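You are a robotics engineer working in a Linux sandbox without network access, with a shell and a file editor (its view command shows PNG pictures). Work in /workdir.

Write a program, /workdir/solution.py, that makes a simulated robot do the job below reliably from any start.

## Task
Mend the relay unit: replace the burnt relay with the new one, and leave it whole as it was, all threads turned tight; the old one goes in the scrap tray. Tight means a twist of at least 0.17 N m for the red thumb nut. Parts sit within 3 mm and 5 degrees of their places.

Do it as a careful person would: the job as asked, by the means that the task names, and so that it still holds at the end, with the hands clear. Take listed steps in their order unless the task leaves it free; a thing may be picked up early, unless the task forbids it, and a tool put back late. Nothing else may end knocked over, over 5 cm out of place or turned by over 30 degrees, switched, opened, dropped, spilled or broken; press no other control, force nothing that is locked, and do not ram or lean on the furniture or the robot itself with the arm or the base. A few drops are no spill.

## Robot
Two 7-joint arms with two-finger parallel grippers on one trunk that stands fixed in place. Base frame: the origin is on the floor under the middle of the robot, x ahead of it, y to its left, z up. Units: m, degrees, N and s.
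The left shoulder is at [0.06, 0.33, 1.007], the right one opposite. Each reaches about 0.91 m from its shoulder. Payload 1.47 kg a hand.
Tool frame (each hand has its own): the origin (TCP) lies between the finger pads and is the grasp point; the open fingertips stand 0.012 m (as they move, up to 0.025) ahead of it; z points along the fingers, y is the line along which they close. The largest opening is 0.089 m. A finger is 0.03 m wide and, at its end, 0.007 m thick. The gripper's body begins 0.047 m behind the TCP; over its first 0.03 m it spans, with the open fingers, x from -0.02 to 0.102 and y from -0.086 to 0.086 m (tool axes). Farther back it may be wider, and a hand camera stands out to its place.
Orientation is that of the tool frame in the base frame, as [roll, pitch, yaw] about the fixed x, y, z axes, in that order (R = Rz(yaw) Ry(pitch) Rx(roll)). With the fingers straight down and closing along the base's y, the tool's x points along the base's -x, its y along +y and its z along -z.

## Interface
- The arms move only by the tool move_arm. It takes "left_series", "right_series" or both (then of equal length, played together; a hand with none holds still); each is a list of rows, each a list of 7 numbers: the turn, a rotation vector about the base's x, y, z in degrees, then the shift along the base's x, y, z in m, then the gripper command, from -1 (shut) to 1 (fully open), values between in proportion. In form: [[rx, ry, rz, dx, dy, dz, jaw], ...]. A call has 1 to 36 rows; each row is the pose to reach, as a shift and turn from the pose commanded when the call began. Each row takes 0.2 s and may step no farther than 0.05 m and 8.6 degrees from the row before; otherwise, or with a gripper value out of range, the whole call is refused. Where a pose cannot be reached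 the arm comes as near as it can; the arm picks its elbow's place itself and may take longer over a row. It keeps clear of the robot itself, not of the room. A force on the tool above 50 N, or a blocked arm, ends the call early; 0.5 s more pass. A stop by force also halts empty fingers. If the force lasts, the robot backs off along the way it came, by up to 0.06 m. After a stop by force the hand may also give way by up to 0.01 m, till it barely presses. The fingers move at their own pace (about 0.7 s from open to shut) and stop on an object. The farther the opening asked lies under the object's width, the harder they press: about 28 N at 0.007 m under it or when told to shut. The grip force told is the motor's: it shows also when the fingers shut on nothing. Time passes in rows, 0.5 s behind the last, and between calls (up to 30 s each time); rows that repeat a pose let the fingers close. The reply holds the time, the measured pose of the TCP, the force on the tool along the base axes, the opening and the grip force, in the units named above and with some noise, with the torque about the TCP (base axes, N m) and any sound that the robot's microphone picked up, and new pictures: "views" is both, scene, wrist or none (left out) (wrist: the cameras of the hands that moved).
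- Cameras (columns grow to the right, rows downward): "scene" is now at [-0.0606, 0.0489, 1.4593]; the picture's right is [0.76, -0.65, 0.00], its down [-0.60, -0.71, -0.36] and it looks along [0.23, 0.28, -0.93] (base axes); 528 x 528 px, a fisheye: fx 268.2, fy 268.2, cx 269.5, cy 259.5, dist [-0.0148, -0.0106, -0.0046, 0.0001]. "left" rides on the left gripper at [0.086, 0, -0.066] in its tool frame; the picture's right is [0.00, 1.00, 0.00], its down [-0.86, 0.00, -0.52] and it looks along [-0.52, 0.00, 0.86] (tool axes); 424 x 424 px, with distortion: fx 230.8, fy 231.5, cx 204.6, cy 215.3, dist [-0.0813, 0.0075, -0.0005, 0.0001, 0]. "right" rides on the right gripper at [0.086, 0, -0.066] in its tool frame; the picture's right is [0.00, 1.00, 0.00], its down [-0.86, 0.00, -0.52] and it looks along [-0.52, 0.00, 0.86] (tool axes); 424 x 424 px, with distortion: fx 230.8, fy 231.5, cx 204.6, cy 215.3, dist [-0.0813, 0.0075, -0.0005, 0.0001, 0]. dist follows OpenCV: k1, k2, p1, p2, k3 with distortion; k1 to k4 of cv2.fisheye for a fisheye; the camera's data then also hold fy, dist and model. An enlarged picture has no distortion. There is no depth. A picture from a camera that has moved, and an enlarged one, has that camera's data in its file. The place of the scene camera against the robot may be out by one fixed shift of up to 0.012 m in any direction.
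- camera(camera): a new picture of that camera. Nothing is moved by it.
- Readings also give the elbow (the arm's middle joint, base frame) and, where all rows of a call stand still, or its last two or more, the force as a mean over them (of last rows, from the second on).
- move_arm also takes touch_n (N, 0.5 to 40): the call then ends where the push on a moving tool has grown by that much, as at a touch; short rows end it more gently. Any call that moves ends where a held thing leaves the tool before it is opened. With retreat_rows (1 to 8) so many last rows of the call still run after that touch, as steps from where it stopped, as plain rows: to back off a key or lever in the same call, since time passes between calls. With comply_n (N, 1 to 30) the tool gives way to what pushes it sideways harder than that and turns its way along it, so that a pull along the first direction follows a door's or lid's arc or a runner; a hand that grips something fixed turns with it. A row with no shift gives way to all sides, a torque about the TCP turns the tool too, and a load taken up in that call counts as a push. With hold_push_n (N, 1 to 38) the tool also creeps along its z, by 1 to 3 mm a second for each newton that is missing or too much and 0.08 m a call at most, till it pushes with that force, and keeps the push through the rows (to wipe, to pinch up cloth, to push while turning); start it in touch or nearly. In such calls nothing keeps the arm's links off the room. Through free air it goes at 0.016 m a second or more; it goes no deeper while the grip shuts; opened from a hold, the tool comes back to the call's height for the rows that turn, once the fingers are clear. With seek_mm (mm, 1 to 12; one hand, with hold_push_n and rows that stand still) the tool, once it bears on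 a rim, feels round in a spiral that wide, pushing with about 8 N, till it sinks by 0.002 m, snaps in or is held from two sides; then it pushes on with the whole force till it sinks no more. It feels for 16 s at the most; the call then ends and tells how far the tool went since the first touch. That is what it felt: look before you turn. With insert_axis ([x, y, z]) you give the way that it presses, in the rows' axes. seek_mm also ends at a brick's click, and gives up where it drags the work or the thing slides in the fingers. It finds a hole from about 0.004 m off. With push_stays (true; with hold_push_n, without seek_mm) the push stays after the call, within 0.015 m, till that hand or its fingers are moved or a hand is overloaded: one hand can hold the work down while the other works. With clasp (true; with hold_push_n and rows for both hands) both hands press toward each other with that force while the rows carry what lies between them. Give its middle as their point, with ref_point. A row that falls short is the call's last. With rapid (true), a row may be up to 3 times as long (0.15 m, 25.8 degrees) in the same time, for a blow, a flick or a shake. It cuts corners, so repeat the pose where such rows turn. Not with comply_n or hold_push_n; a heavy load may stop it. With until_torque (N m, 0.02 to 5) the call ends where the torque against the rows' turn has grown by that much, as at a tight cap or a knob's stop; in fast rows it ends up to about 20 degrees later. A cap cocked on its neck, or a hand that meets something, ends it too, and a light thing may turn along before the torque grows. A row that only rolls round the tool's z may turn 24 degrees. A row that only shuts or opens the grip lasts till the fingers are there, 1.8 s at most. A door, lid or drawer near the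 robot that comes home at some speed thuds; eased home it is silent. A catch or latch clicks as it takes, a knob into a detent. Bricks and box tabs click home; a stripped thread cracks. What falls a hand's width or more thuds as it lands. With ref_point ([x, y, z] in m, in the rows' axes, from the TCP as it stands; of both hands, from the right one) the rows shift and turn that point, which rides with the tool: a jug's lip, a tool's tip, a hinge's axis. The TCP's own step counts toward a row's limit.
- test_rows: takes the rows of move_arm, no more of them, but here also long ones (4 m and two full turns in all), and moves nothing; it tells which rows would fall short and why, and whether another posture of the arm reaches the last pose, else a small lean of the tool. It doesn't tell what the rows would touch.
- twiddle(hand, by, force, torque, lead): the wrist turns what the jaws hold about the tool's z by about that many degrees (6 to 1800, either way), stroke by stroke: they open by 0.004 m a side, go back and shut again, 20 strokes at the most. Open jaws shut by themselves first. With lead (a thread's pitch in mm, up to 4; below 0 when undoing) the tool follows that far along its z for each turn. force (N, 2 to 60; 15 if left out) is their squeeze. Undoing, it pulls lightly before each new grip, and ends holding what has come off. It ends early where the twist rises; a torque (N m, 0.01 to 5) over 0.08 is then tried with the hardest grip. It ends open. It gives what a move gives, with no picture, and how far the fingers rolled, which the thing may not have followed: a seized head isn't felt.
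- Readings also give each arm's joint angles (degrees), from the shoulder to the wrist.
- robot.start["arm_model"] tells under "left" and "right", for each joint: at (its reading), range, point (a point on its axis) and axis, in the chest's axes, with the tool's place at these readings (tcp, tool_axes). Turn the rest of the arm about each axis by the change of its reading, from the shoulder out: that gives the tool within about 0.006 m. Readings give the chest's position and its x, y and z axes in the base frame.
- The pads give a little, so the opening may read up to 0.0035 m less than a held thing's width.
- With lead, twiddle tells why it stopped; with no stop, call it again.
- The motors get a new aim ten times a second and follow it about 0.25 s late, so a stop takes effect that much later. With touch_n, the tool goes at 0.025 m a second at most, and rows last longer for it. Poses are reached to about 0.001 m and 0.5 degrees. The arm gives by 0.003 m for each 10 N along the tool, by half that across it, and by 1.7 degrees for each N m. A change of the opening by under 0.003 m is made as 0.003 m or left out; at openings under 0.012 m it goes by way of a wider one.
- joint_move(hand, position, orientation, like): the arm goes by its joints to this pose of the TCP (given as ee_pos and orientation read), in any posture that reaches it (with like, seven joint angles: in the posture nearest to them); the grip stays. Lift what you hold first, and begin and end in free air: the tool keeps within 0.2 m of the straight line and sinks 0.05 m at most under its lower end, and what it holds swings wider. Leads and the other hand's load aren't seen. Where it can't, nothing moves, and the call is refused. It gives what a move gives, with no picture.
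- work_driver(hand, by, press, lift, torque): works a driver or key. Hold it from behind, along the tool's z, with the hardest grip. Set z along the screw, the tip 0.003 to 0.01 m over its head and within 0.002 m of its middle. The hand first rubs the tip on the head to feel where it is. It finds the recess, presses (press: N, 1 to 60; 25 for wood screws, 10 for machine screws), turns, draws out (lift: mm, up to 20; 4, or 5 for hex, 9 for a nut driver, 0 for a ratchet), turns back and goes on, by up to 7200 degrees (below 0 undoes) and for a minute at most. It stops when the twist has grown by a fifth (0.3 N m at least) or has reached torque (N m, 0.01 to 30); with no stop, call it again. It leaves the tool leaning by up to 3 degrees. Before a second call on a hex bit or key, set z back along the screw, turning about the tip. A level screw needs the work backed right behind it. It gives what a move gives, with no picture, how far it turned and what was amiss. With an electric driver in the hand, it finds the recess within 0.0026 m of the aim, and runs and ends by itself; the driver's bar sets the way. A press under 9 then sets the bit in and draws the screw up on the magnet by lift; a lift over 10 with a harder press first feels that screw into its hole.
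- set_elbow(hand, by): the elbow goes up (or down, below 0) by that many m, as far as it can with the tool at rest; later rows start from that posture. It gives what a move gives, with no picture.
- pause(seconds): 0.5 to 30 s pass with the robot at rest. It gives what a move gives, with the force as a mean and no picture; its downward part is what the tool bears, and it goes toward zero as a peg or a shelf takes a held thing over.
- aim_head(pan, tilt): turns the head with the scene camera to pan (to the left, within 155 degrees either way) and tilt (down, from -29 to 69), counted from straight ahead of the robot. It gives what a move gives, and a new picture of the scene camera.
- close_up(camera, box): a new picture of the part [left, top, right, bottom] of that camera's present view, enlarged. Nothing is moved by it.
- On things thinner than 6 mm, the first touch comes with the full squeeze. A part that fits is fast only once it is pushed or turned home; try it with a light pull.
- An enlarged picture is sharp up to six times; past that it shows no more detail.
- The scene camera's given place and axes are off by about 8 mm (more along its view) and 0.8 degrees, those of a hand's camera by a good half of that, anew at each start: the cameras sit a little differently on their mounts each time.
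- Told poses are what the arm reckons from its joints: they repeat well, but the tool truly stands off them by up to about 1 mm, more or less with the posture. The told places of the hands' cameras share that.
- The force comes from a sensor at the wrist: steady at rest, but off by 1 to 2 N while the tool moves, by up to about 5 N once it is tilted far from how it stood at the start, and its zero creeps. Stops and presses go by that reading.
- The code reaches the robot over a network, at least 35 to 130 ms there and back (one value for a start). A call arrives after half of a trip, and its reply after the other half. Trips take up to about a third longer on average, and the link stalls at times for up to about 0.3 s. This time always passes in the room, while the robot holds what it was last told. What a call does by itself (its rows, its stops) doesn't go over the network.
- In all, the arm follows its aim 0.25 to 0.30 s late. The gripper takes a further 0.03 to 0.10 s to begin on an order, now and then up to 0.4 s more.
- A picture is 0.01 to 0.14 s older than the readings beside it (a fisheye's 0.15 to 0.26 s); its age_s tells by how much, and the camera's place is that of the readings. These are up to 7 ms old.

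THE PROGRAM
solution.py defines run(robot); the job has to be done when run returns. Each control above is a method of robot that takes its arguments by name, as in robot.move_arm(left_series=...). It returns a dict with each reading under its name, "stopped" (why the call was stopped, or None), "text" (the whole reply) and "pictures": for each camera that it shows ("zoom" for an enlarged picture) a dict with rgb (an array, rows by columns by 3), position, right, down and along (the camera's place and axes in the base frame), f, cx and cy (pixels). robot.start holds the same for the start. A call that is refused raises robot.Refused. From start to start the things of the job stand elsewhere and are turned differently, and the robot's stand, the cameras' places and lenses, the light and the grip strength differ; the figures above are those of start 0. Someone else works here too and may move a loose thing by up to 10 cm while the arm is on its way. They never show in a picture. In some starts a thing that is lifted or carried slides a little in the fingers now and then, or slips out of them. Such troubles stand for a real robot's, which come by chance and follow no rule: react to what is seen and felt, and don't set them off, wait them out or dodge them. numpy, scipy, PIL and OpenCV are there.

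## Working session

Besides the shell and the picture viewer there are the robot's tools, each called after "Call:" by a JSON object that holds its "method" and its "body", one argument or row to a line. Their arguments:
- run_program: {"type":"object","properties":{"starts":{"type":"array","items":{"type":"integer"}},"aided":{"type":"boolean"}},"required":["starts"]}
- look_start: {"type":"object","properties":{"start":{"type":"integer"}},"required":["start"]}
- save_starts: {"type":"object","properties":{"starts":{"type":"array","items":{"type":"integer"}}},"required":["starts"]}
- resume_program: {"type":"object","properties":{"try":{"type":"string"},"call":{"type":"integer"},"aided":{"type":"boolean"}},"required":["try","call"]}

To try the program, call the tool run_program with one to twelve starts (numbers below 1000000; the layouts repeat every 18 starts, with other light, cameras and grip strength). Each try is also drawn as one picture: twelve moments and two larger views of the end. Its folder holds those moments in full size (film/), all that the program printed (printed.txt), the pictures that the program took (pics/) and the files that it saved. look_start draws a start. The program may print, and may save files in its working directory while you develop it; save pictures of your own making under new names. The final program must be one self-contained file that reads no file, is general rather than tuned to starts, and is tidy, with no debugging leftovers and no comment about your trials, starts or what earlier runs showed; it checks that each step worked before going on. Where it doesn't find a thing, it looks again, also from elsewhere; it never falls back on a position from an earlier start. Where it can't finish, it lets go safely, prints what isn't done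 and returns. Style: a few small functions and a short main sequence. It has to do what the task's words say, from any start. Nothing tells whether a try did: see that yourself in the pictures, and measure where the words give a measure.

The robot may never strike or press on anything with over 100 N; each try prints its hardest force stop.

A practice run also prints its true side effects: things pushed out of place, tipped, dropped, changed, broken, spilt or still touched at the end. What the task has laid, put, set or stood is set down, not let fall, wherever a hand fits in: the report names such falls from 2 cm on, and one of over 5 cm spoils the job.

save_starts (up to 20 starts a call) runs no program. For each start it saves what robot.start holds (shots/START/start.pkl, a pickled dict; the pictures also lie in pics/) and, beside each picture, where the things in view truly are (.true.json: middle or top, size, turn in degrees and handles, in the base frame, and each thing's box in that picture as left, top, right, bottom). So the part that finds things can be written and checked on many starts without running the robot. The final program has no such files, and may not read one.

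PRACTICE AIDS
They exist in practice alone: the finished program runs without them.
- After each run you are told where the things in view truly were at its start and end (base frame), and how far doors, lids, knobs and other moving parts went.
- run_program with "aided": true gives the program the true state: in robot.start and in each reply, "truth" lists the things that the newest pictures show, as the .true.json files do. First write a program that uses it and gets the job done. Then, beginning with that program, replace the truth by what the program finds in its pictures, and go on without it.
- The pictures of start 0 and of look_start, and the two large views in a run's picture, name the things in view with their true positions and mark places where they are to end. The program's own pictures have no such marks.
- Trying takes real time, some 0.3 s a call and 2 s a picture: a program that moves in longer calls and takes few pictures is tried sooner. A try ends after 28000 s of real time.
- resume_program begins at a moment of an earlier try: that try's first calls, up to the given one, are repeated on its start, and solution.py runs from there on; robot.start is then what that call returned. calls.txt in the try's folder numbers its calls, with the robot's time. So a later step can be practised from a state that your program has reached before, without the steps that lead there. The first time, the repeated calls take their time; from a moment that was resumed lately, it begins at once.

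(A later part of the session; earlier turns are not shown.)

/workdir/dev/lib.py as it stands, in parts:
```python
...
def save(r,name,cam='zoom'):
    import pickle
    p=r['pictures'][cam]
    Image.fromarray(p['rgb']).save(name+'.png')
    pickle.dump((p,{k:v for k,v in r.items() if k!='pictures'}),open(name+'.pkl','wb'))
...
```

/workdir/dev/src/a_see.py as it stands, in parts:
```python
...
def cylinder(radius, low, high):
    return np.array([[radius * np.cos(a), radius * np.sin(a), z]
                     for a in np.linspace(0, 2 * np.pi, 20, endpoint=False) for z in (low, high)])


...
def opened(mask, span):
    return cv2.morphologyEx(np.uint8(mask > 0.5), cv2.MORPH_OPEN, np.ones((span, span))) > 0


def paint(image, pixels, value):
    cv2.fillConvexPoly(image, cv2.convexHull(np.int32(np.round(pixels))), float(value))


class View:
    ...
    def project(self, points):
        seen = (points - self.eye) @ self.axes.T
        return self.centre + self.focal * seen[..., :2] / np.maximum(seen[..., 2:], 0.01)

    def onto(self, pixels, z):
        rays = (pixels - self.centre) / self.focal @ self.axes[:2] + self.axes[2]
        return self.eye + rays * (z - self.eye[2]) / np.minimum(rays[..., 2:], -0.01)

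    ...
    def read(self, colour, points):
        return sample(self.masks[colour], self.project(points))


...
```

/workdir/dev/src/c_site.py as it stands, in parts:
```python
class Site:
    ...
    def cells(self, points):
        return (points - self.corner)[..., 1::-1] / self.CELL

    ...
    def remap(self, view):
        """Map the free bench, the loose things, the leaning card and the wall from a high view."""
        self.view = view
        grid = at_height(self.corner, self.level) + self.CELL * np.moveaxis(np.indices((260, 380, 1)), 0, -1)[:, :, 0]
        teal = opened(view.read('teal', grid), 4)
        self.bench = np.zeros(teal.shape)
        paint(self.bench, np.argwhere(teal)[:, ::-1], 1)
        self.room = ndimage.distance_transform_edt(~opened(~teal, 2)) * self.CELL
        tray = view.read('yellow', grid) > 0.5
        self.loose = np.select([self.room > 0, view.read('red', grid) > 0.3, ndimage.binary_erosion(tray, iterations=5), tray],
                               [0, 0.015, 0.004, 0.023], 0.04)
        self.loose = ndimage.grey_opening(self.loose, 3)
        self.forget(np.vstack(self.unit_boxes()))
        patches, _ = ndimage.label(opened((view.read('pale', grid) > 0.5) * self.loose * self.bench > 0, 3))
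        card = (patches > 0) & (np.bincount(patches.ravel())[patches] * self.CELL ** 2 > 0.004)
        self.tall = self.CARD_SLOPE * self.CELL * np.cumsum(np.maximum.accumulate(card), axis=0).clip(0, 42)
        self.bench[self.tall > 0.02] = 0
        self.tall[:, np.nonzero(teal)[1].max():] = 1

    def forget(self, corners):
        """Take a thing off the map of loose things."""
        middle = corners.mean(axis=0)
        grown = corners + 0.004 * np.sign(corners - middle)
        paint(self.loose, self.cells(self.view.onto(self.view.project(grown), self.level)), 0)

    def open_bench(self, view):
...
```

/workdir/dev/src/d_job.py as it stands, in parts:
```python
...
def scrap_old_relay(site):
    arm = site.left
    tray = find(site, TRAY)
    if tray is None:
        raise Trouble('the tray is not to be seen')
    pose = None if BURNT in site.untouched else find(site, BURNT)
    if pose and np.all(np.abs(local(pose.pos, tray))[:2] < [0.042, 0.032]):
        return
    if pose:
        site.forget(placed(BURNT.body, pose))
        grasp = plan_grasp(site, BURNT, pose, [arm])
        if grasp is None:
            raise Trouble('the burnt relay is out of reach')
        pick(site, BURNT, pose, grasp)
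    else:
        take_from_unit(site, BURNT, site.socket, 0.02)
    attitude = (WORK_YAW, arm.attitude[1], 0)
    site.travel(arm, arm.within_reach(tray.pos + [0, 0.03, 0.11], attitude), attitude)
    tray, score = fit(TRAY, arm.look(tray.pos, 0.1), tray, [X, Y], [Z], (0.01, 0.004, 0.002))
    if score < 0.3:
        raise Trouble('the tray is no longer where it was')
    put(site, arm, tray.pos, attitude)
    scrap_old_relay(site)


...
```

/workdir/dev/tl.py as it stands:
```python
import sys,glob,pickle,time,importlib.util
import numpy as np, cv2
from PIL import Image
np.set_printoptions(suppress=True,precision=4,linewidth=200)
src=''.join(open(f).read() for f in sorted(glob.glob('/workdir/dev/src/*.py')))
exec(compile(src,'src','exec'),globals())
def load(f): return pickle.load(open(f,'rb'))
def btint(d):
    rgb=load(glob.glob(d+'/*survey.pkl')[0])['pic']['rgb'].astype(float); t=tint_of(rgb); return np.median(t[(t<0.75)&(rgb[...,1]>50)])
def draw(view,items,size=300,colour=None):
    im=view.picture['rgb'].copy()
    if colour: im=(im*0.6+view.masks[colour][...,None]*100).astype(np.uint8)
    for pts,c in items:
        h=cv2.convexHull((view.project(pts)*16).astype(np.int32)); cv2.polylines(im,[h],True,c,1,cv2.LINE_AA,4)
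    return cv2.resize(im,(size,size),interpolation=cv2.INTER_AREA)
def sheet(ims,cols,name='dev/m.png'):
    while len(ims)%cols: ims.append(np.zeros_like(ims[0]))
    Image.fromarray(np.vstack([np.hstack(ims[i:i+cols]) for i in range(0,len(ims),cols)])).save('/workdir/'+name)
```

View /workdir/dev/m.png

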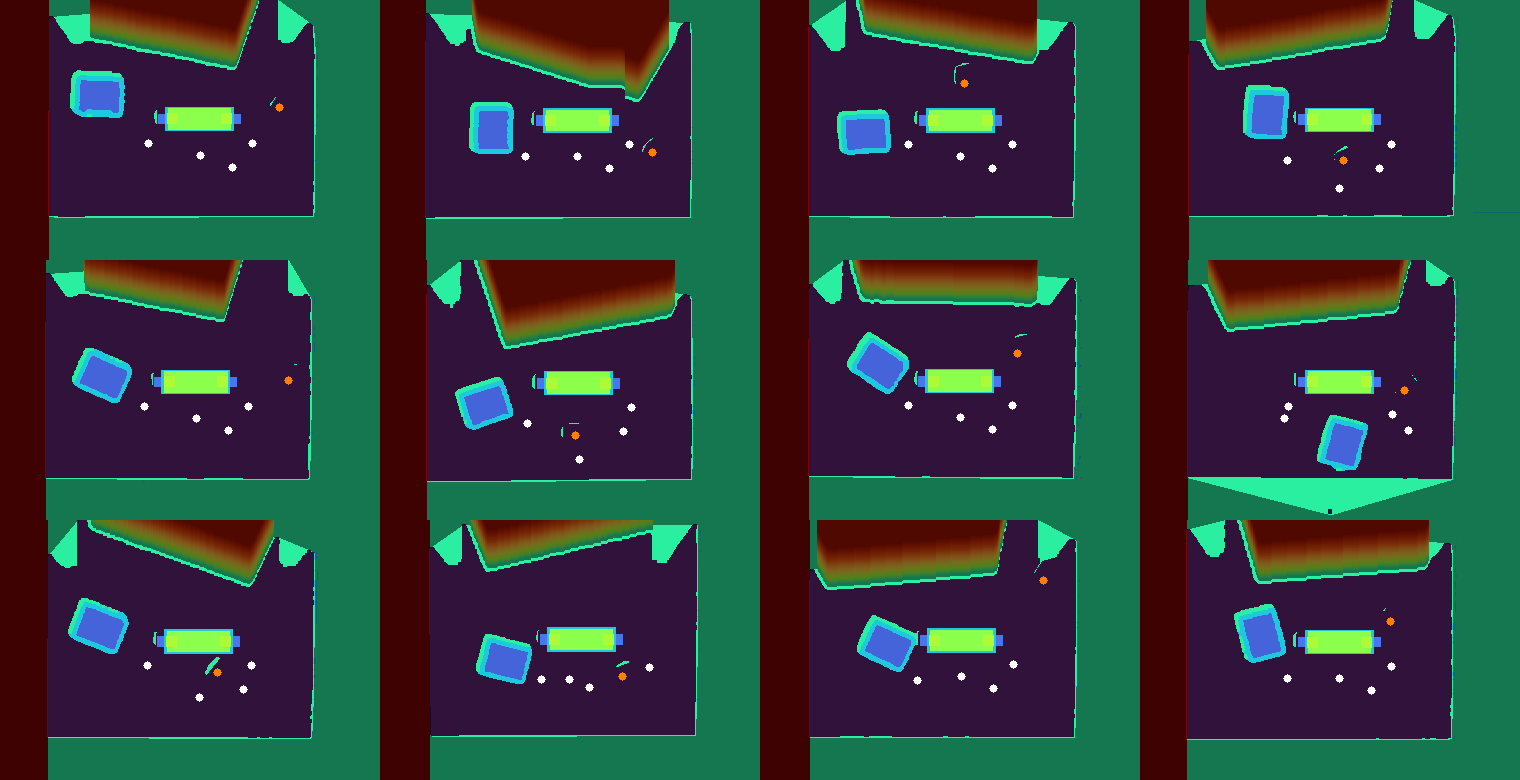

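```bash
cd /workdir && time python3 dev/t_site.py; cat dev/lib2.py | head -120; cat dev/exp4.py
```

```text
1 [0.6  0.15] [-0.0017  0.0007] 0.633 {'new relay': [[0.63, -0.05]], 'tray': [[0.647, 0.396]]} 
     -36.0 None ('left', [0.0, 0.0, 23.1], [144.0, 0.0, -0.0], np.float64(0.046)) [[-0.12, -0.08], [-0.09, 0.0], [-0.06, 0.13], [-0.06, -0.13]] [0. 0. 0.]
10 [0.55 0.1 ] [ 0.0023 -0.0052] 0.598 {'new relay': [[0.476, -0.088]], 'tray': [[0.515, 0.307]]} 
     146.0 None ('left', [0.0, 0.0, 23.1], [146.0, 0.0, 0.0], np.float64(0.046)) [[-0.12, -0.08], [-0.09, 0.0], [-0.09, 0.13], [-0.06, -0.13]] [0. 0. 0.]
11 [0.65 0.2 ] [0.0023 0.002 ] 0.61 {'new relay': [[0.753, 0.192]], 'tray': [[0.609, 0.432]]} 
     -160.0 None ('left', [0.0, 0.0, 23.1], [20.0, 0.0, -0.0], np.float64(0.046)) [[-0.12, -0.08], [-0.09, 0.0], [-0.06, 0.13], [-0.06, -0.13]] [0. 0. 0.]
13 [0.6 0.1] [ 0.0003 -0.0003] 0.656 {'new relay': [[0.502, 0.088]], 'tray': [[0.602, 0.277]], 'cover': [[2.066, -0.051]]} 
     -148.0 None ('left', [-5.9, -3.7, 17.5], [32.0, 0.0, -0.0], np.float64(0.046)) [[-0.12, -0.1], [-0.17, 0.0], [-0.1, 0.13], [-0.06, -0.13]] [0. 0. 0.]
17 [0.55 0.1 ] [ 0.0061 -0.0092] 0.617 {'new relay': [[0.56, -0.135]], 'tray': [[0.552, 0.325]], 'cover': [[1.951, -0.062]]} 
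     -173.0 None ('left', [0.0, 0.0, 17.5], [7.0, 0.0, -0.0], np.float64(0.046)) [[-0.12, -0.08], [-0.09, 0.0], [-0.06, 0.13], [-0.06, -0.13]] [0. 0. 0.]
3 [0.6  0.15] [ 0.0095 -0.0023] 0.574 {'new relay': [[0.475, 0.161]], 'tray': [[0.538, 0.377]], 'cover': [[1.981, 0.415]]} 
     90.0 None ('left', [0.0, 0.0, 23.1], [90.0, 0.0, -0.0], np.float64(0.046)) [[-0.12, -0.11], [-0.19, 0.0], [-0.1, 0.13], [-0.06, -0.13]] [0. 0. 0.]
4 [0.65 0.1 ] [0.0044 0.0012] 0.607 {'new relay': [[0.727, -0.048]], 'tray': [[0.678, 0.295]]} 
     109.0 None ('right', [-2.8, -1.2, 17.3], [-251.0, -1.0, -10.0], np.float64(0.036)) [[-0.12, -0.08], [-0.09, 0.0], [-0.06, 0.13], [-0.06, -0.13]] [0. 0. 0.]
5 [0.55 0.1 ] [0.0058 0.    ] 0.625 {'new relay': [[0.531, -0.061]], 'tray': [[0.387, 0.093]], 'cover': [[1.993, -0.089]]} 
     43.0 None ('left', [5.1, 4.8, 23.1], [43.0, 0.0, -0.0], np.float64(0.036)) [[-0.12, -0.17], [-0.09, 0.14], [-0.06, 0.13], [-0.08, -0.13]] [0. 0. 0.]
6 [0.6 0.1] [ 0.0049 -0.0018] 0.654 {'new relay': [[0.527, 0.054]], 'tray': [[0.624, 0.341]], 'cover': [[1.999, 0.384]]} 
     141.0 None ('left', [0.0, 0.0, 23.1], [141.0, 0.0, -0.0], np.float64(0.046)) [[-0.12, -0.11], [-0.14, 0.0], [-0.06, 0.13], [-0.06, -0.13]] [0. 0. 0.]
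7 [0.7 0.1] [-0.      0.0045] 0.625 {'new relay': [[0.616, -0.005]], 'tray': [[0.638, 0.285]]} 
     118.0 None ('left', [0.0, 0.0, 23.1], [118.0, 0.0, -0.0], np.float64(0.046)) [[-0.12, -0.02], [-0.1, 0.03], [-0.1, 0.1], [-0.07, -0.17]] [0. 0. 0.]
8 [0.6 0.1] [0.0023 0.0046] 0.562 {'new relay': [[0.758, -0.105]], 'tray': [[0.577, 0.279]], 'cover': [[1.905, -0.042]]} 
     -71.0 None ('right', [-5.7, -1.9, 22.0], [-71.0, -0.0, 20.0], np.float64(0.046)) [[-0.12, -0.08], [-0.09, 0.0], [-0.1, 0.11], [-0.06, -0.13]] [0. 0. 0.]
9 [0.65 0.1 ] [ 0.0066 -0.0007] 0.596 {'new relay': [[0.705, -0.025]], 'tray': [[0.655, 0.29]], 'cover': [[2.041, 0.368]]} 
     -169.0 None ('right', [0.0, 0.0, 23.1], [-169.0, 0.0, -0.0], np.float64(0.046)) [[-0.12, -0.08], [-0.09, 0.0], [-0.09, 0.13], [-0.06, -0.13]] [0. 0. 0.]
import numpy as np, cv2, pickle
from scipy.spatial.transform import Rotation as Rot
from PIL import Image
DOWN=Rot.from_euler('xyz',[180,0,180],degrees=True)
def turn(yaw,tilt=0,roll=0): return Rot.from_euler('ZYX',[yaw,tilt,roll],degrees=True)*DOWN
def J(g): return max(-1,min(1,g/0.0889*2-1))
SKIP=('chest','head','t: ')
def dirv(a): return np.array([np.cos(np.radians(a)),np.sin(np.radians(a)),0])
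UP=np.array([0,0,1.])
class Hand:
    def __init__(s,robot,side):
        s.robot=robot; s.side=side; s.sign=1 if side=='left' else -1; s.sh=np.array([0.06,0.33*s.sign,1.007]); s.read(robot.start); s.gap=0.089; s.n=0
    def az(s,p): return np.degrees(np.arctan2(p[1]-s.sh[1],p[0]-s.sh[0]))
    def read(s,r):
        s.r=r; s.pos=np.array(r[s.side+'_ee_pos']); s.rot=Rot.from_euler('xyz',r[s.side+'_orientation'],degrees=True)
        s.ang=(s.rot*DOWN.inv()).as_euler('ZYX',degrees=True)
        near=s.az(s.pos)+s.sign*(r[s.side+'_joint angles'][6]+180)
        s.ang[0]+=360*round((near-s.ang[0])/360)
        s.F=np.array(r[s.side+'_contact_force']); s.T=np.array(r[s.side+'_wrist_torque']); s.width=r[s.side+'_finger_gap']
        return r
    def show(s,tag):
        r=s.r; other='right' if s.side=='left' else 'left'
        print('--',tag,'t',r['t'],np.round(s.ang,1),'|',' | '.join(l.replace(s.side+'_','') for l in r['text'].split('\n') if not l.startswith(other) and not l.startswith(SKIP) and 'orientation' not in l and 'joints allow' not in l))
    def rows(s,rows,**kw):
        return s.read(s.robot.move_arm(**{s.side+'_series':[[float(x) for x in w] for w in rows]},**kw))
    def go(s,p=None,yaw=None,tilt=0,roll=0,gap=None,step=0.04,**kw):
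        p=s.pos if p is None else np.array(p,float); a=np.array([s.ang[0] if yaw is None else yaw,tilt,roll]); s.gap=s.gap if gap is None else gap
        while True:
            d=p-s.pos; da=a-s.ang
            n=int(max(1,np.ceil(np.linalg.norm(d)/step),np.ceil(np.abs(da).sum()/8)))
            rows=[[*(turn(*(s.ang+da*k/n))*s.rot.inv()).as_rotvec(degrees=True),*(d*k/n),J(s.gap)] for k in range(1,n+1)]
            m=20 if abs(da[0])>160 else 36
            r=s.rows(rows[:m],**kw)
            if n<=m or r['stopped']: return r
    def settle(s,p,yaw,tilt=0):
        for _ in range(3):
            s.go(p,yaw,tilt)
            if np.linalg.norm(s.pos-p)<0.0003: break
    def jaws(s,gap):
        s.gap=gap; return s.rows([[0]*6+[J(gap)]])
    def zoom(s,name,P,size):
        Rm=s.rot.as_matrix(); c=s.pos+Rm@[0.086,0,-0.066]
        v=Rm.T@(np.array(P)-c); x=v[1]; y=v@[-0.856,0,-0.517]; z=v@[-0.517,0,0.856]
        half=int(np.clip(231*size/z,36,211))
        u=np.clip(205+231*x/z,half,424-half); w=np.clip(215+231*y/z,half,424-half)
        r=s.robot.close_up(camera=s.side,box=[int(u-half),int(w-half),int(u+half),int(w+half)])
        return s.keep(name,r,'zoom')
    def keep(s,name,r,cam):
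        s.n+=1; name=f'{s.n:03d}_{name}'
        p=r['pictures'][cam]; Image.fromarray(p['rgb']).save(name+'.png')
        pickle.dump(dict(pic=p,pos=s.pos,rot=s.rot.as_matrix(),truth=r.get('truth'),width=s.width),open(name+'.pkl','wb'))
        return r
def tr(r,*names):
    out=[t for t in r.get('truth',[]) if any(n==t['name'] for n in names)]
    for t in out: print('     truth',t['name'],t.get('centre'),t.get('yaw'),t.get('tilt'))
    return out
np.set_printoptions(suppress=True)
def stroke(L,lo,hi,rate=22,back=0.0,**kw):
    y0=L.ang[0]; op=J(0.033)
    rows=[[0,0,0,0,0,0,op]]
    n=int(np.ceil(abs(lo-y0)/23))
    rows+=[[0,0,(lo-y0)*k/n,0,0,back,op] for k in range(1,n+1)]
    rows+=[[0,0,lo-y0,0,0,back,op],[0,0,lo-y0,0,0,back,-1]]
    n=int(np.ceil(abs(hi-lo)/rate))
    rows+=[[0,0,lo-y0+(hi-lo)*k/n,0,0,back,-1] for k in range(1,n+1)]
    L.gap=0
    return L.rows(rows,**kw)
def roll(L,to,rate,**kw):
    d=to-L.ang[0]; n=int(np.ceil(abs(d)/rate))
    return L.rows([[0,0,d*k/n,0,0,0,J(L.gap)] for k in range(1,n+1)],**kw)
def near(r,name,P):
    c=[t for t in r['truth'] if t['name']==name]
    t=min(c,key=lambda t:np.linalg.norm(np.array(t['centre'])[:2]-P[:2])+(t['centre'][2]>0.775)); print('     truth',t['name'],t['centre'],t['yaw'],t['tilt']); return t
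def run(robot):
    L=Hand(robot,'left'); R=Hand(robot,'right')
    T=robot.start['truth']
    U=np.array([t for t in T if t['name']=='clear relay cover'][0]['centre'])*[1,1,0]
    tray=np.array([t for t in T if t['name']=='switcher scrap'][0]['top'])
    new=[t for t in T if t['name']=='relay' and t['tilt']>45][0]
    R.go([0.35,-0.35,1.08])
    L.read(robot.joint_move(hand='left',position=[0.42,0.28,1.06],orientation=[180,0,-90],like=[8,-15,0,120,0,75,-82])); L.show('home')
    r=robot.aim_head(pan=12,tilt=50); L.keep('scene',r,'scene')
    r=robot.close_up(camera='scene',box=[150,150,390,390]); L.keep('scenez',r,'zoom'); tr(r,'relay unit leaflet')
    L.go(U+[-0.04,0,1.06],10); L.keep('survey',robot.camera(camera='left'),'left')
    nuts=[U+[0,0.067,0.821],U+[0,-0.067,0.821]]
    for yaw,z in [(0,0.89),(65,0.89),(130,0.89)]:
        L.go(U+z*UP,yaw)
        for n in nuts: L.zoom('cal',n,0.03)
    for again in range(2):
        P=np.array(new['centre'])-0.006*dirv(new['yaw']); P[2]=0.74; h=new['yaw']+180
        yaw=(new['yaw']-L.az(P))%360+L.az(P)
        L.go(P+0.89*UP-0.74*UP,yaw,gap=0.05); r=L.zoom('lying',P+0.014*UP,0.12); new=near(r,'relay',P)
        if np.linalg.norm((np.array(new['centre'])-P)[:2])<0.008: break
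    G=P+0.006*dirv(h)+0.0314*UP
    L.go(G+0.1*UP,yaw,-25); L.zoom('lying',P+0.014*UP,0.04)
    L.go(G+0.02*UP,yaw,-25); L.go(G,yaw,-25,touch_n=3); L.jaws(0); L.show('grip'); L.zoom('held',P+0.014*UP,0.04)
    L.go(G+0.09*UP,yaw,-25)
    S=U+[-0.17,-0.08,0.74]
    L.go(S+0.12*UP,115,0); L.go(S+0.07*UP,115,65); L.show('turned'); L.zoom('held',L.pos+L.rot.apply([0,0,0.015]),0.04)
    L.go(S+0.038*UP,115,65); L.go(S+0.025*UP,115,65,step=0.001,touch_n=1.5); L.show('set')
    L.jaws(0.05); L.go(S+0.09*UP,115,65); L.go(S+0.13*UP,115,0); r=L.zoom('standing',S+0.03*UP,0.05); tr(r,'relay')
    parks=[U+[-0.09,0.06,0.74],U+[-0.09,0.0,0.74]]
    for n,park in zip(nuts,parks):
        lo=L.az(n)+15; hi=135
        L.go(n+0.06*UP,lo,gap=0.036); L.settle(n+0.0145*UP,lo); L.zoom('nut',n,0.025)
        total=0
        for k in range(25):
            z=n[2]+0.0145+0.0008*total/360
            stroke(L,lo,hi,back=z-L.pos[2]); total+=hi-lo
            if total>1900:
                r=L.go(L.pos+0.012*UP,step=0.002,touch_n=5); L.show(f'pull {total:.0f}')
                if not r['stopped']: break
        else: return
        L.zoom('off',n,0.025); L.go(L.pos+0.02*UP); 
        L.go(park+0.12*UP,90); L.go(park+0.045*UP); L.zoom('nutheld',L.pos-0.012*UP,0.025); L.go(park+0.035*UP); L.go(park+0.02*UP,step=0.001,touch_n=1.5); L.show('set')
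        if L.width<0.02: return
        L.jaws(0.04); L.go(park+0.14*UP)
    L.go(U+0.88*UP,90,gap=0.07); L.settle(U+0.808*UP,90); L.jaws(0); L.zoom('covergrip',L.pos+[0,-0.05,0],0.05)
    if L.go(U+0.875*UP,90,step=0.015,touch_n=8)['stopped']: L.show('stuck'); return
    C=U+[-0.10,-0.17,0.74]
    L.go(C+0.135*UP,90); L.zoom('coverheld',L.pos+[0,-0.05,0],0.05);L.go(C+0.055*UP,90); L.go(C+0.04*UP,90,step=0.001,touch_n=2); L.show('set'); L.jaws(0.07); L.go(C+0.14*UP,90); L.zoom('cover',C+0.03*UP,0.1)
    L.go(U+0.88*UP,90,gap=0.045); L.zoom('open',U+0.8*UP,0.1); L.settle(U+0.805*UP,90); L.jaws(0); L.go(U+0.83*UP,90,step=0.003); L.show('pulled'); L.go(U+0.87*UP,90); L.zoom('socket',U+0.775*UP,0.04)
    L.go(tray+0.146*UP,L.az(tray)+20); r=L.zoom('tray',tray,0.12); tray=np.array(near(r,'scrap tray',tray)['centre'])*[1,1,0]+0.744*UP; L.go(tray+0.126*UP)
    L.go(tray+0.05*UP);L.go(tray+0.03*UP,step=0.001,touch_n=1.5); L.jaws(0.045); L.go(tray+0.126*UP); L.zoom('tray',tray,0.09)
    L.go(S+0.15*UP,90,0); r=L.zoom('standing',S+0.03*UP,0.12); t=near(r,'relay',S)
    if t['tilt']>20: return
    S=np.array(t['centre'])*[1,1,0]+0.74*UP; yaw=t['yaw']+180
    L.go(S+0.12*UP,yaw); L.zoom('standing',S+0.03*UP,0.04); L.settle(S+0.042*UP,yaw); L.jaws(0); L.zoom('grip',S+0.03*UP,0.035)
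    L.go(S+0.12*UP,yaw); L.go(S+0.12*UP,90); L.zoom('newheld',L.pos-0.012*UP,0.035)
    L.go(U+0.86*UP,90); L.go(U+0.825*UP,90); L.settle(U+0.821*UP,90); r=L.zoom('newheld',L.pos-0.012*UP,0.035); tr(r,'relay')
    L.go(U+0.80*UP,90,step=0.001,touch_n=3); L.show('touch')
    L.rows([[0]*6+[-1]]*5,hold_push_n=22,seek_mm=3); L.show('seek'); r=L.zoom('in',U+0.8*UP,0.035); tr(r,'relay')
    L.jaws(0.045); L.go(U+0.84*UP,90); L.jaws(0)
    for dy in (0.042,0,0,):
        L.go(U+[0,dy,0.832],90); L.go(U+[0,dy,0.815],90,step=0.001,touch_n=2); L.show('top')
        if dy==0: L.go(U+[0,dy,0.81],90,step=0.001,touch_n=25); L.show('press')
        L.go(U+[0,dy,0.84],90)
    L.go(U+0.88*UP,90,gap=0.07); r=L.zoom('mended',U+0.8*UP,0.1); tr(r,'relay')
    L.go(C+0.16*UP,90); r=L.zoom('cover',C+0.03*UP,0.15); t=near(r,'clear relay cover',C)
    C=np.array(t['centre'])*[1,1,0]+0.74*UP; yaw=t['yaw']+180
    L.go(C+0.12*UP,yaw); L.settle(C+0.048*UP,yaw); L.jaws(0); L.zoom('covergrip',L.pos+[0,-0.05,0],0.05); L.go(C+0.14*UP,90); L.zoom('coverheld',L.pos+[0,-0.05,0],0.05)
    L.go(U+0.88*UP,90); L.go(U+0.825*UP,90,step=0.002,touch_n=2); L.show('cover mid'); L.zoom('coverdown',L.pos+[0,-0.05,0],0.05)
    L.go(U+0.80*UP,90,step=0.001,touch_n=3); L.show('cover down');  L.jaws(0.07); L.go(U+0.88*UP,90); r=L.zoom('covered',U+0.8*UP,0.1); tr(r,'clear relay cover')
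    for i,(n,park) in enumerate(zip(nuts,parks)):
        L.go(park+0.14*UP,90,gap=0.04); r=L.zoom('parked',park,0.12); park=np.array(near(r,'red thumb nut',park)['centre'])*[1,1,0]+0.74*UP
        L.go(park+0.08*UP,90); L.zoom('parked',park+0.014*UP,0.03); L.settle(park+0.0285*UP,90); L.jaws(0); L.zoom('nutgrip',L.pos-0.012*UP,0.025); L.go(park+0.125*UP,90)
        lo=L.az(n)+15; hi=135
        L.go(n+0.045*UP,hi); L.settle(n+0.03*UP,hi); L.zoom('nutheld',L.pos-0.012*UP,0.025)
        if L.width<0.02: return
        L.go(n+0.01*UP,hi,step=0.001,touch_n=2); L.show('on stud'); r=L.zoom('nuton',L.pos-0.012*UP,0.025); tr(r,'red thumb nut')
        roll(L,lo,15,hold_push_n=4); L.show('first'); total=hi-lo
        for k in range(30):
            L.jaws(0.033); roll(L,hi,23); L.jaws(0)
            slow=total>1700
            r=roll(L,lo,(6 if i else 4) if slow else 22,until_torque=0.1 if i==0 else 0.22,**({'hold_push_n':3} if k<2 else {})); total+=hi-L.ang[0]; L.show(f'do {total:.0f}')
            if r['stopped']: break
            if k>=2: L.jaws(0.033); L.go(L.pos-0.0003*UP)
            if k==2: tr(L.zoom('nuton',L.pos-0.012*UP,0.025),'red thumb nut')
        if i==0:
            for k in range(8):
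                roll(L,L.ang[0]-1.5,2); L.show('more')
                if abs(L.T[2])>0.27: break
        L.jaws(0.036); L.go(yaw=60)
        L.read(robot.twiddle(hand='left',by=60,lead=0.8,torque=0.25)); L.show('twiddle')
        L.gap=0.04; L.go(n+0.06*UP,90); tr(L.zoom('done',n,0.03),'red thumb nut')
real	0m2.488s
user	0m2.592s
sys	0m0.132s
```

```bash
cd /workdir && ls runs/006_start0 | head -80 | tr '\n' ' '; echo; for d in runs/006_start*; do echo == $d; grep -n -i "left the tool\|thud\|heard" $d/printed.txt | cut -c1-420; done; tail -5 runs/006_start0/calls.txt | cut -c1-300
```

```text
001_scene.pkl 001_scene.png 002_scenez.pkl 002_scenez.png 003_survey.pkl 003_survey.png 004_cal.pkl 004_cal.png 005_cal.pkl 005_cal.png 006_cal.pkl 006_cal.png 007_cal.pkl 007_cal.png 008_cal.pkl 008_cal.png 009_cal.pkl 009_cal.png 010_lying.pkl 010_lying.png 011_lying.pkl 011_lying.png 012_held.pkl 012_held.png 013_held.pkl 013_held.png 014_standing.pkl 014_standing.png 015_nut.pkl 015_nut.png 016_off.pkl 016_off.png 017_nutheld.pkl 017_nutheld.png 018_nut.pkl 018_nut.png 019_off.pkl 019_off.png 020_nutheld.pkl 020_nutheld.png 021_covergrip.pkl 021_covergrip.png 022_coverheld.pkl 022_coverheld.png 023_cover.pkl 023_cover.png 024_open.pkl 024_open.png 025_socket.pkl 025_socket.png 026_tray.pkl 026_tray.png 027_tray.pkl 027_tray.png 028_standing.pkl 028_standing.png 029_standing.pkl 029_standing.png 030_grip.pkl 030_grip.png 031_newheld.pkl 031_newheld.png 032_newheld.pkl 032_newheld.png 033_in.pkl 033_in.png 034_mended.pkl 034_mended.png 035_cover.pkl 035_cover.png 036_covergrip.pkl 036_covergrip.png 037_coverheld.pkl 037_coverheld.png 038_coverdown.pkl 038_coverdown.png 039_covered.pkl 039_covered.png 040_parked.pkl 040_parked.png 
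== runs/006_start0
17:-- pulled t 249.3 [89.9  0.  -0. ] | ee_pos: [0.6004, 0.1508, 0.8304] | contact_force: [0.1, 0.2, -0.5] | wrist_torque: [-0.04, 0.02, -0.01] | finger_gap: 0.0281 | grasp_force: 27.9 | joint angles: [35.4, 29.2, -19.5, 102.7, 12.3, 50.1, -79.8] | elbow: [0.222, 0.2358, 1.2388] | heard: pop | stops so far: 1, the hardest at 50 N
24:-- seek t 292.6 [89.7 -0.1  0.8] | ee_pos: [0.6005, 0.1504, 0.8063] | contact_force: [-0.8, 0.0, 0.4] | mean force: [-2.11, 0.55, 8.13] | wrist_torque: [0.01, -0.13, 0.02] | finger_gap: 0.0281 | grasp_force: 27.8 | joint angles: [21.5, 30.7, -3.6, 102.6, 2.7, 47.5, -73.8] | elbow: [0.2419, 0.2622, 1.2319] | the left tool went since the first touch: [0.0003, 0.0001, -0.0067] | heard: snap | stops so far: 1, the har
== runs/006_start14
17:-- pulled t 268.7 [90.   0.3  0. ] | ee_pos: [0.5998, 0.1495, 0.8299] | contact_force: [0.1, 0.3, -0.3] | wrist_torque: [-0.05, 0.01, -0.01] | finger_gap: 0.0281 | grasp_force: 27.6 | joint angles: [52.6, 34.6, -40.1, 101.9, 27.4, 53.5, -89.3] | elbow: [0.208, 0.1919, 1.2251] | heard: pop
24:-- seek t 311.6 [89.8 -0.1  0.2] | ee_pos: [0.6003, 0.1499, 0.8051] | contact_force: [-1.2, -0.2, 0.5] | mean force: [-2.51, 0.81, 8.85] | wrist_torque: [-0.05, -0.11, -0.01] | finger_gap: 0.0281 | grasp_force: 27.6 | joint angles: [35.5, 31.9, -19.3, 103.1, 13.7, 47.5, -80.7] | elbow: [0.2312, 0.2301, 1.229] | the left tool went since the first touch: [0.0001, 0.0, -0.0067] | heard: snap | stopped in row 5 (left 
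== runs/006_start15
== runs/006_start2
17:-- stuck t 240.9 [90.1 -0.3  0.1] | ee_pos: [0.5997, 0.0998, 0.8735] | contact_force: [0.0, 0.4, -0.3] | wrist_torque: [-0.06, -0.01, 0.0] | finger_gap: 0.0 | grasp_force: 14.9 | joint angles: [28.6, 27.7, -6.5, 95.5, 3.3, 57.2, -68.9] | elbow: [0.2229, 0.2481, 1.2419] | stopped in row 5 (left hand): the held thing left the tool; the commanded pose is now the measured one
346 554.9 s move_arm
347 555.7 s move_arm
348 562.1 s twiddle
349 565.1 s move_arm
350 565.1 s close_up
```

```bash
cd /workdir && python3 - <<'E'
import re
p='dev/src/c_site.py'; s=open(p).read()
s=s.replace("""        teal = opened(view.read('teal', grid), 4)
        self.bench = np.zeros(teal.shape)
        paint(self.bench, np.argwhere(teal)[:, ::-1], 1)
        self.room = ndimage.distance_transform_edt(~opened(~teal, 2)) * self.CELL
""","""        teal = view.read('teal', grid) > 0.5
        wide = np.argwhere(opened(teal[1:-1, 1:-1], 10)) + 1
        self.bench = np.zeros(teal.shape)
        paint(self.bench, wide[:, ::-1], 1)
        self.room = ndimage.distance_transform_edt(~opened(~teal, 2)) * self.CELL
""")
s=s.replace("self.tall[:, np.nonzero(teal)[1].max():] = 1","self.tall[:, wide[:, 1].max():] = 1")
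s=s.replace("""        middle = corners.mean(axis=0)
        grown = corners + 0.004 * np.sign(corners - middle)
        paint(self.loose, self.cells(self.view.onto(self.view.project(grown), self.level)), 0)
""","""        grown = (corners[:, None] + cylinder(0.009, 0, 0)).reshape(-1, 3)
        paint(self.loose, self.cells(self.view.onto(self.view.project(grown), self.level)), 0)
""")
open(p,'w').write(s)
E
python3 dev/t_site.py
```

```text
1 [0.6  0.15] [-0.0017  0.0007] 0.633 {'new relay': [[0.63, -0.05]], 'tray': [[0.647, 0.396]]} 
     -36.0 None ('left', [0.0, 0.0, 17.5], [144.0, 0.0, -0.0], np.float64(0.046)) [[-0.13, -0.08], [-0.09, 0.0], [-0.06, 0.13], [-0.06, -0.13]] [0. 0. 0.]
10 [0.55 0.1 ] [ 0.0023 -0.0052] 0.598 {'new relay': [[0.476, -0.088]], 'tray': [[0.515, 0.307]]} 
     146.0 ('left', [6.1, -4.1, 17.4], [146.0, -25.0, 0.0], np.float64(0.046)) ('left', [0.0, 0.0, 17.5], [146.0, 0.0, 0.0], np.float64(0.046)) [[-0.13, -0.08], [-0.09, 0.0], [-0.1, 0.13], [-0.06, -0.13]] [0. 0. 0.]
11 [0.65 0.2 ] [0.0023 0.002 ] 0.61 {'new relay': [[0.753, 0.192]], 'tray': [[0.609, 0.432]]} 
     -160.0 None ('left', [0.0, 0.0, 18.6], [200.0, 0.0, 0.0], np.float64(0.046)) [[-0.13, -0.08], [-0.09, 0.0], [-0.06, 0.13], [-0.06, -0.13]] [0. 0. 0.]
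13 [0.6 0.1] [ 0.0003 -0.0003] 0.656 {'new relay': [[0.502, 0.088]], 'tray': [[0.602, 0.277]]} 
     -148.0 None ('left', [0.0, 0.0, 17.5], [32.0, 0.0, -0.0], np.float64(0.046)) [[-0.12, -0.1], [-0.17, 0.0], [-0.1, 0.13], [-0.06, -0.13]] [0. 0. 0.]
17 [0.55 0.1 ] [ 0.0061 -0.0092] 0.617 {'new relay': [[0.56, -0.135]], 'tray': [[0.552, 0.325]]} 
     -173.0 None ('left', [0.0, 0.0, 17.5], [7.0, 0.0, -0.0], np.float64(0.046)) [[-0.13, -0.09], [-0.09, 0.0], [-0.06, 0.13], [-0.06, -0.13]] [0. 0. 0.]
3 [0.6  0.15] [ 0.0095 -0.0023] 0.574 {'new relay': [[0.475, 0.161]], 'tray': [[0.538, 0.377]]} 
     90.0 ('left', [0.0, -7.4, 17.4], [90.0, -25.0, -0.0], np.float64(0.046)) ('left', [0.0, 0.0, 17.5], [90.0, 0.0, -0.0], np.float64(0.046)) [[-0.13, -0.08], [-0.19, 0.0], [-0.1, 0.13], [-0.06, -0.13]] [0. 0. 0.]
4 [0.65 0.1 ] [0.0044 0.0012] 0.607 {'new relay': [[0.727, -0.048]], 'tray': [[0.678, 0.295]]} 
     109.0 None ('right', [-2.8, -1.2, 18.2], [-251.0, -1.0, -10.0], np.float64(0.046)) [[-0.12, -0.08], [-0.09, 0.0], [-0.06, 0.13], [-0.06, -0.13]] [0. 0. 0.]
5 [0.55 0.1 ] [0.0058 0.    ] 0.625 {'new relay': [[0.531, -0.061]], 'tray': [[0.387, 0.093]]} 
     43.0 None ('left', [0.0, 0.0, 17.5], [43.0, 0.0, -0.0], np.float64(0.046)) [[-0.12, -0.14], [-0.08, 0.13], [-0.06, 0.13], [-0.07, -0.13]] [0. 0. 0.]
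6 [0.6 0.1] [ 0.0049 -0.0018] 0.654 {'new relay': [[0.527, 0.054]], 'tray': [[0.624, 0.341]]} 
     141.0 None ('left', [-2.6, 1.6, 17.2], [141.0, 10.0, -1.0], np.float64(0.036)) [[-0.12, -0.12], [-0.14, 0.0], [-0.06, 0.13], [-0.06, -0.13]] [0. 0. 0.]
7 [0.7 0.1] [-0.      0.0045] 0.625 {'new relay': [[0.616, -0.005]], 'tray': [[0.638, 0.285]]} 
     118.0 None ('left', [0.0, 0.0, 17.5], [118.0, 0.0, -0.0], np.float64(0.046)) [[-0.12, -0.02], [-0.1, 0.03], [-0.1, 0.1], [-0.07, -0.17]] [0. 0. 0.]
8 [0.6 0.1] [0.0023 0.0046] 0.562 {'new relay': [[0.758, -0.105]], 'tray': [[0.577, 0.279]]} 
     -71.0 None ('right', [-2.9, -0.9, 18.0], [-71.0, -0.0, 10.0], np.float64(0.046)) [[-0.13, -0.08], [-0.09, 0.0], [-0.1, 0.11], [-0.06, -0.13]] [0. 0. 0.]
9 [0.65 0.1 ] [ 0.0066 -0.0007] 0.596 {'new relay': [[0.705, -0.025]], 'tray': [[0.655, 0.29]]} 
     -169.0 None ('right', [0.0, 0.0, 23.1], [-169.0, 0.0, -0.0], np.float64(0.046)) [[-0.13, -0.08], [-0.09, 0.0], [-0.09, 0.13], [-0.06, -0.13]] [0. 0. 0.]
```

```bash
cd /workdir && cat > dev/wrap.py <<'E'


# ---- development wrapper
import sys as _sys, pickle as _pickle, time as _time
_run = run
class _Proxy:
    def __init__(s, robot):
        s._r = robot; s.start = robot.start; s.Refused = robot.Refused; s._f = open('log.txt', 'w'); s._n = 0; s._t = 0
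    def note(s, *a):
        s._f.write('      # ' + ' '.join(str(x) for x in a) + '\n'); s._f.flush()
    def __getattr__(s, name):
        def call(**kw):
            f = _sys._getframe(1); chain = []
            while f and f.f_code.co_name != 'run':
                if f.f_code.co_name not in ('play', 'follow', 'call', 'attempt', '<listcomp>'): chain.append(f.f_code.co_name)
                f = f.f_back
            s._n += 1
            side = 'right' if 'right_series' in kw or kw.get('hand') == 'right' or kw.get('camera') == 'right' else 'left'
            opt = {k: (len(v) if k.endswith('series') else v) for k, v in kw.items() if k not in ('hand', 'camera', 'like', 'box')}
            try:
                r = getattr(s._r, name)(**kw)
            except Exception as e:
                s.note('REFUSED', name, opt, e); raise
            s._t = r.get('t', s._t)
            line = f"{s._n} t{s._t} {'<'.join(chain)} {name} {opt}"
            if side + '_ee_pos' in r and name != 'close_up':
                e = (Rotation.from_euler('xyz', r[side + '_orientation'], degrees=True) * Arm.DOWN).as_euler('ZYX', degrees=True).round(1).tolist()
                line += f" {r[side+'_ee_pos']} {e} gap {r[side+'_finger_gap']} F{r[side+'_contact_force']} Tz {r[side+'_wrist_torque'][2]}"
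                extra = [l for l in r['text'].split('\n') if not l.startswith(('left_', 'right_', 'chest', 'head', 't: ')) and 'joints allow' not in l and 'stops so far' not in l]
                if extra: line += ' || ' + ' | '.join(extra)
            for cam, p in r.get('pictures', {}).items():
                from PIL import Image
                tag = f"{s._n:04d}_{chain[1] if len(chain) > 1 else 'x'}"
                Image.fromarray(p['rgb']).save(tag + '.jpg', quality=92)
                _pickle.dump(dict(pic=p, truth=r.get('truth'), arms={a.side: dict(pos=a.pos, rot=a.pose.rot.as_matrix(), mount=a.mount, tint=a.bench_tint, gap=a.gap) for a in _arms}), open(tag + '.pkl', 'wb'))
                if r.get('truth'):
                    line += ' TRUTH ' + '; '.join(f"{t['name']} {t.get('centre')} {t.get('yaw')} {t.get('tilt', '')}" for t in r['truth'] if any(k in t['name'] for k in ('nut', 'relay', 'scrap tray')) and 'leaflet' not in t['name'] and 'centre' in t)
            s._f.write(line + '\n'); s._f.flush()
            return r
        return call
_arms = []
def _fmt(x):
    if isinstance(x, Pose): return f"P({np.round(x.pos, 4).tolist()},{np.round(x.rot.as_euler('ZYX', degrees=True)).tolist()})"
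    if isinstance(x, Grasp): return f"G({x.arm.side},{np.round(x.offset * 1e3, 1).tolist()},{np.round(x.attitude).tolist()},{x.opening:.3f})"
    if isinstance(x, np.ndarray): return str(np.round(x, 4).tolist())
    if isinstance(x, (tuple, list)): return '(' + ','.join(_fmt(y) for y in x) + ')'
    if isinstance(x, (float, np.floating)): return f'{x:.4f}'
    if isinstance(x, Kind): return x.name
    return str(x)[:60]
def run(robot):
    import warnings; warnings.simplefilter('ignore')
    p = _Proxy(robot); g = globals()
    init = Arm.__init__
    def new_init(self, *a): init(self, *a); _arms.append(self)
    Arm.__init__ = new_init
    def traced(name):
        fn = g[name]
        def w(*a, **k):
            r = fn(*a, **k)
            if name != 'fit' or _sys._getframe(1).f_code.co_name != 'resting_pose':
                p.note(name, next((x.name for x in a if isinstance(x, Kind)), ''), '->', _fmt(r))
            return r
        w.__code__ = w.__code__.replace(co_name='play'); g[name] = w
    for name in _TRACED:
        if name in g: traced(name)
    def logged_print(*a):
        p.note('PRINT', *a); _sys.stdout.write(f't{p._t} ' + ' '.join(str(x) for x in a) + '\n')
    g['print'] = logged_print
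    robot.aim_head(pan=12, tilt=50)
    t0 = _time.process_time()
    _run(p)
    logged_print('calls', p._n, 'cpu', round(_time.process_time() - t0))
_TRACED = ['fit', 'resting_pose', 'plan_grasp', 'solve_mount', 'cover_top', 'nut_rise', 'seat', 'bring', 'find']
E
cat > dev/build.sh <<'E'
#!/bin/bash
cd /workdir
if [ "$1" = final ]; then cat dev/src/*.py > solution.py; else cat dev/src/*.py dev/wrap.py > solution.py; fi
python3 -m py_compile solution.py && python3 -m pyflakes solution.py 2>/dev/null | grep -v "_sys\|_pickle" ; wc -l solution.py
E
chmod +x dev/build.sh
python3 - <<'E'
p='/workdir/dev/src/d_job.py'; s=open(p).read()
s=s.replace("""    put(site, arm, tray.pos, attitude)
    scrap_old_relay(site)
""","""    put(site, arm, tray.pos, attitude)
""")
open(p,'w').write(s)
E
dev/build.sh; python3 -c "
import pickle;d=pickle.load(open('/workdir/shots/0/start.pkl','rb'));print(d.keys());print({k:(v if k!='rgb' else v.shape) for k,v in d['pictures']['left'].items()})"
```

```text
1003 solution.py
dict_keys(['stopped', 'text', 't', 'left_ee_pos', 'left_orientation', 'left_contact_force', 'left_wrist_torque', 'left_finger_gap', 'left_grasp_force', 'left_joint angles', 'left_elbow', 'right_ee_pos', 'right_orientation', 'right_contact_force', 'right_wrist_torque', 'right_finger_gap', 'right_grasp_force', 'right_joint angles', 'right_elbow', 'chest position', 'chest axes', 'head pan, tilt', 'pictures', 'arm_model'])
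{'position': array([0.3762, 0.3476, 1.1803]), 'right': array([8.e-04, 1.e+00, 3.e-04]), 'down': array([ 0.8556, -0.0009,  0.5177]), 'along': array([ 5.177e-01, -2.000e-04, -8.556e-01]), 'f': 230.8, 'cx': 204.6, 'cy': 215.3, 'fy': 231.5, 'dist': array([-0.0813,  0.0075, -0.0005,  0.0001,  0.    ]), 'model': 'radial', 'age_s': 0.108, 'rgb': (424, 424, 3)}
```

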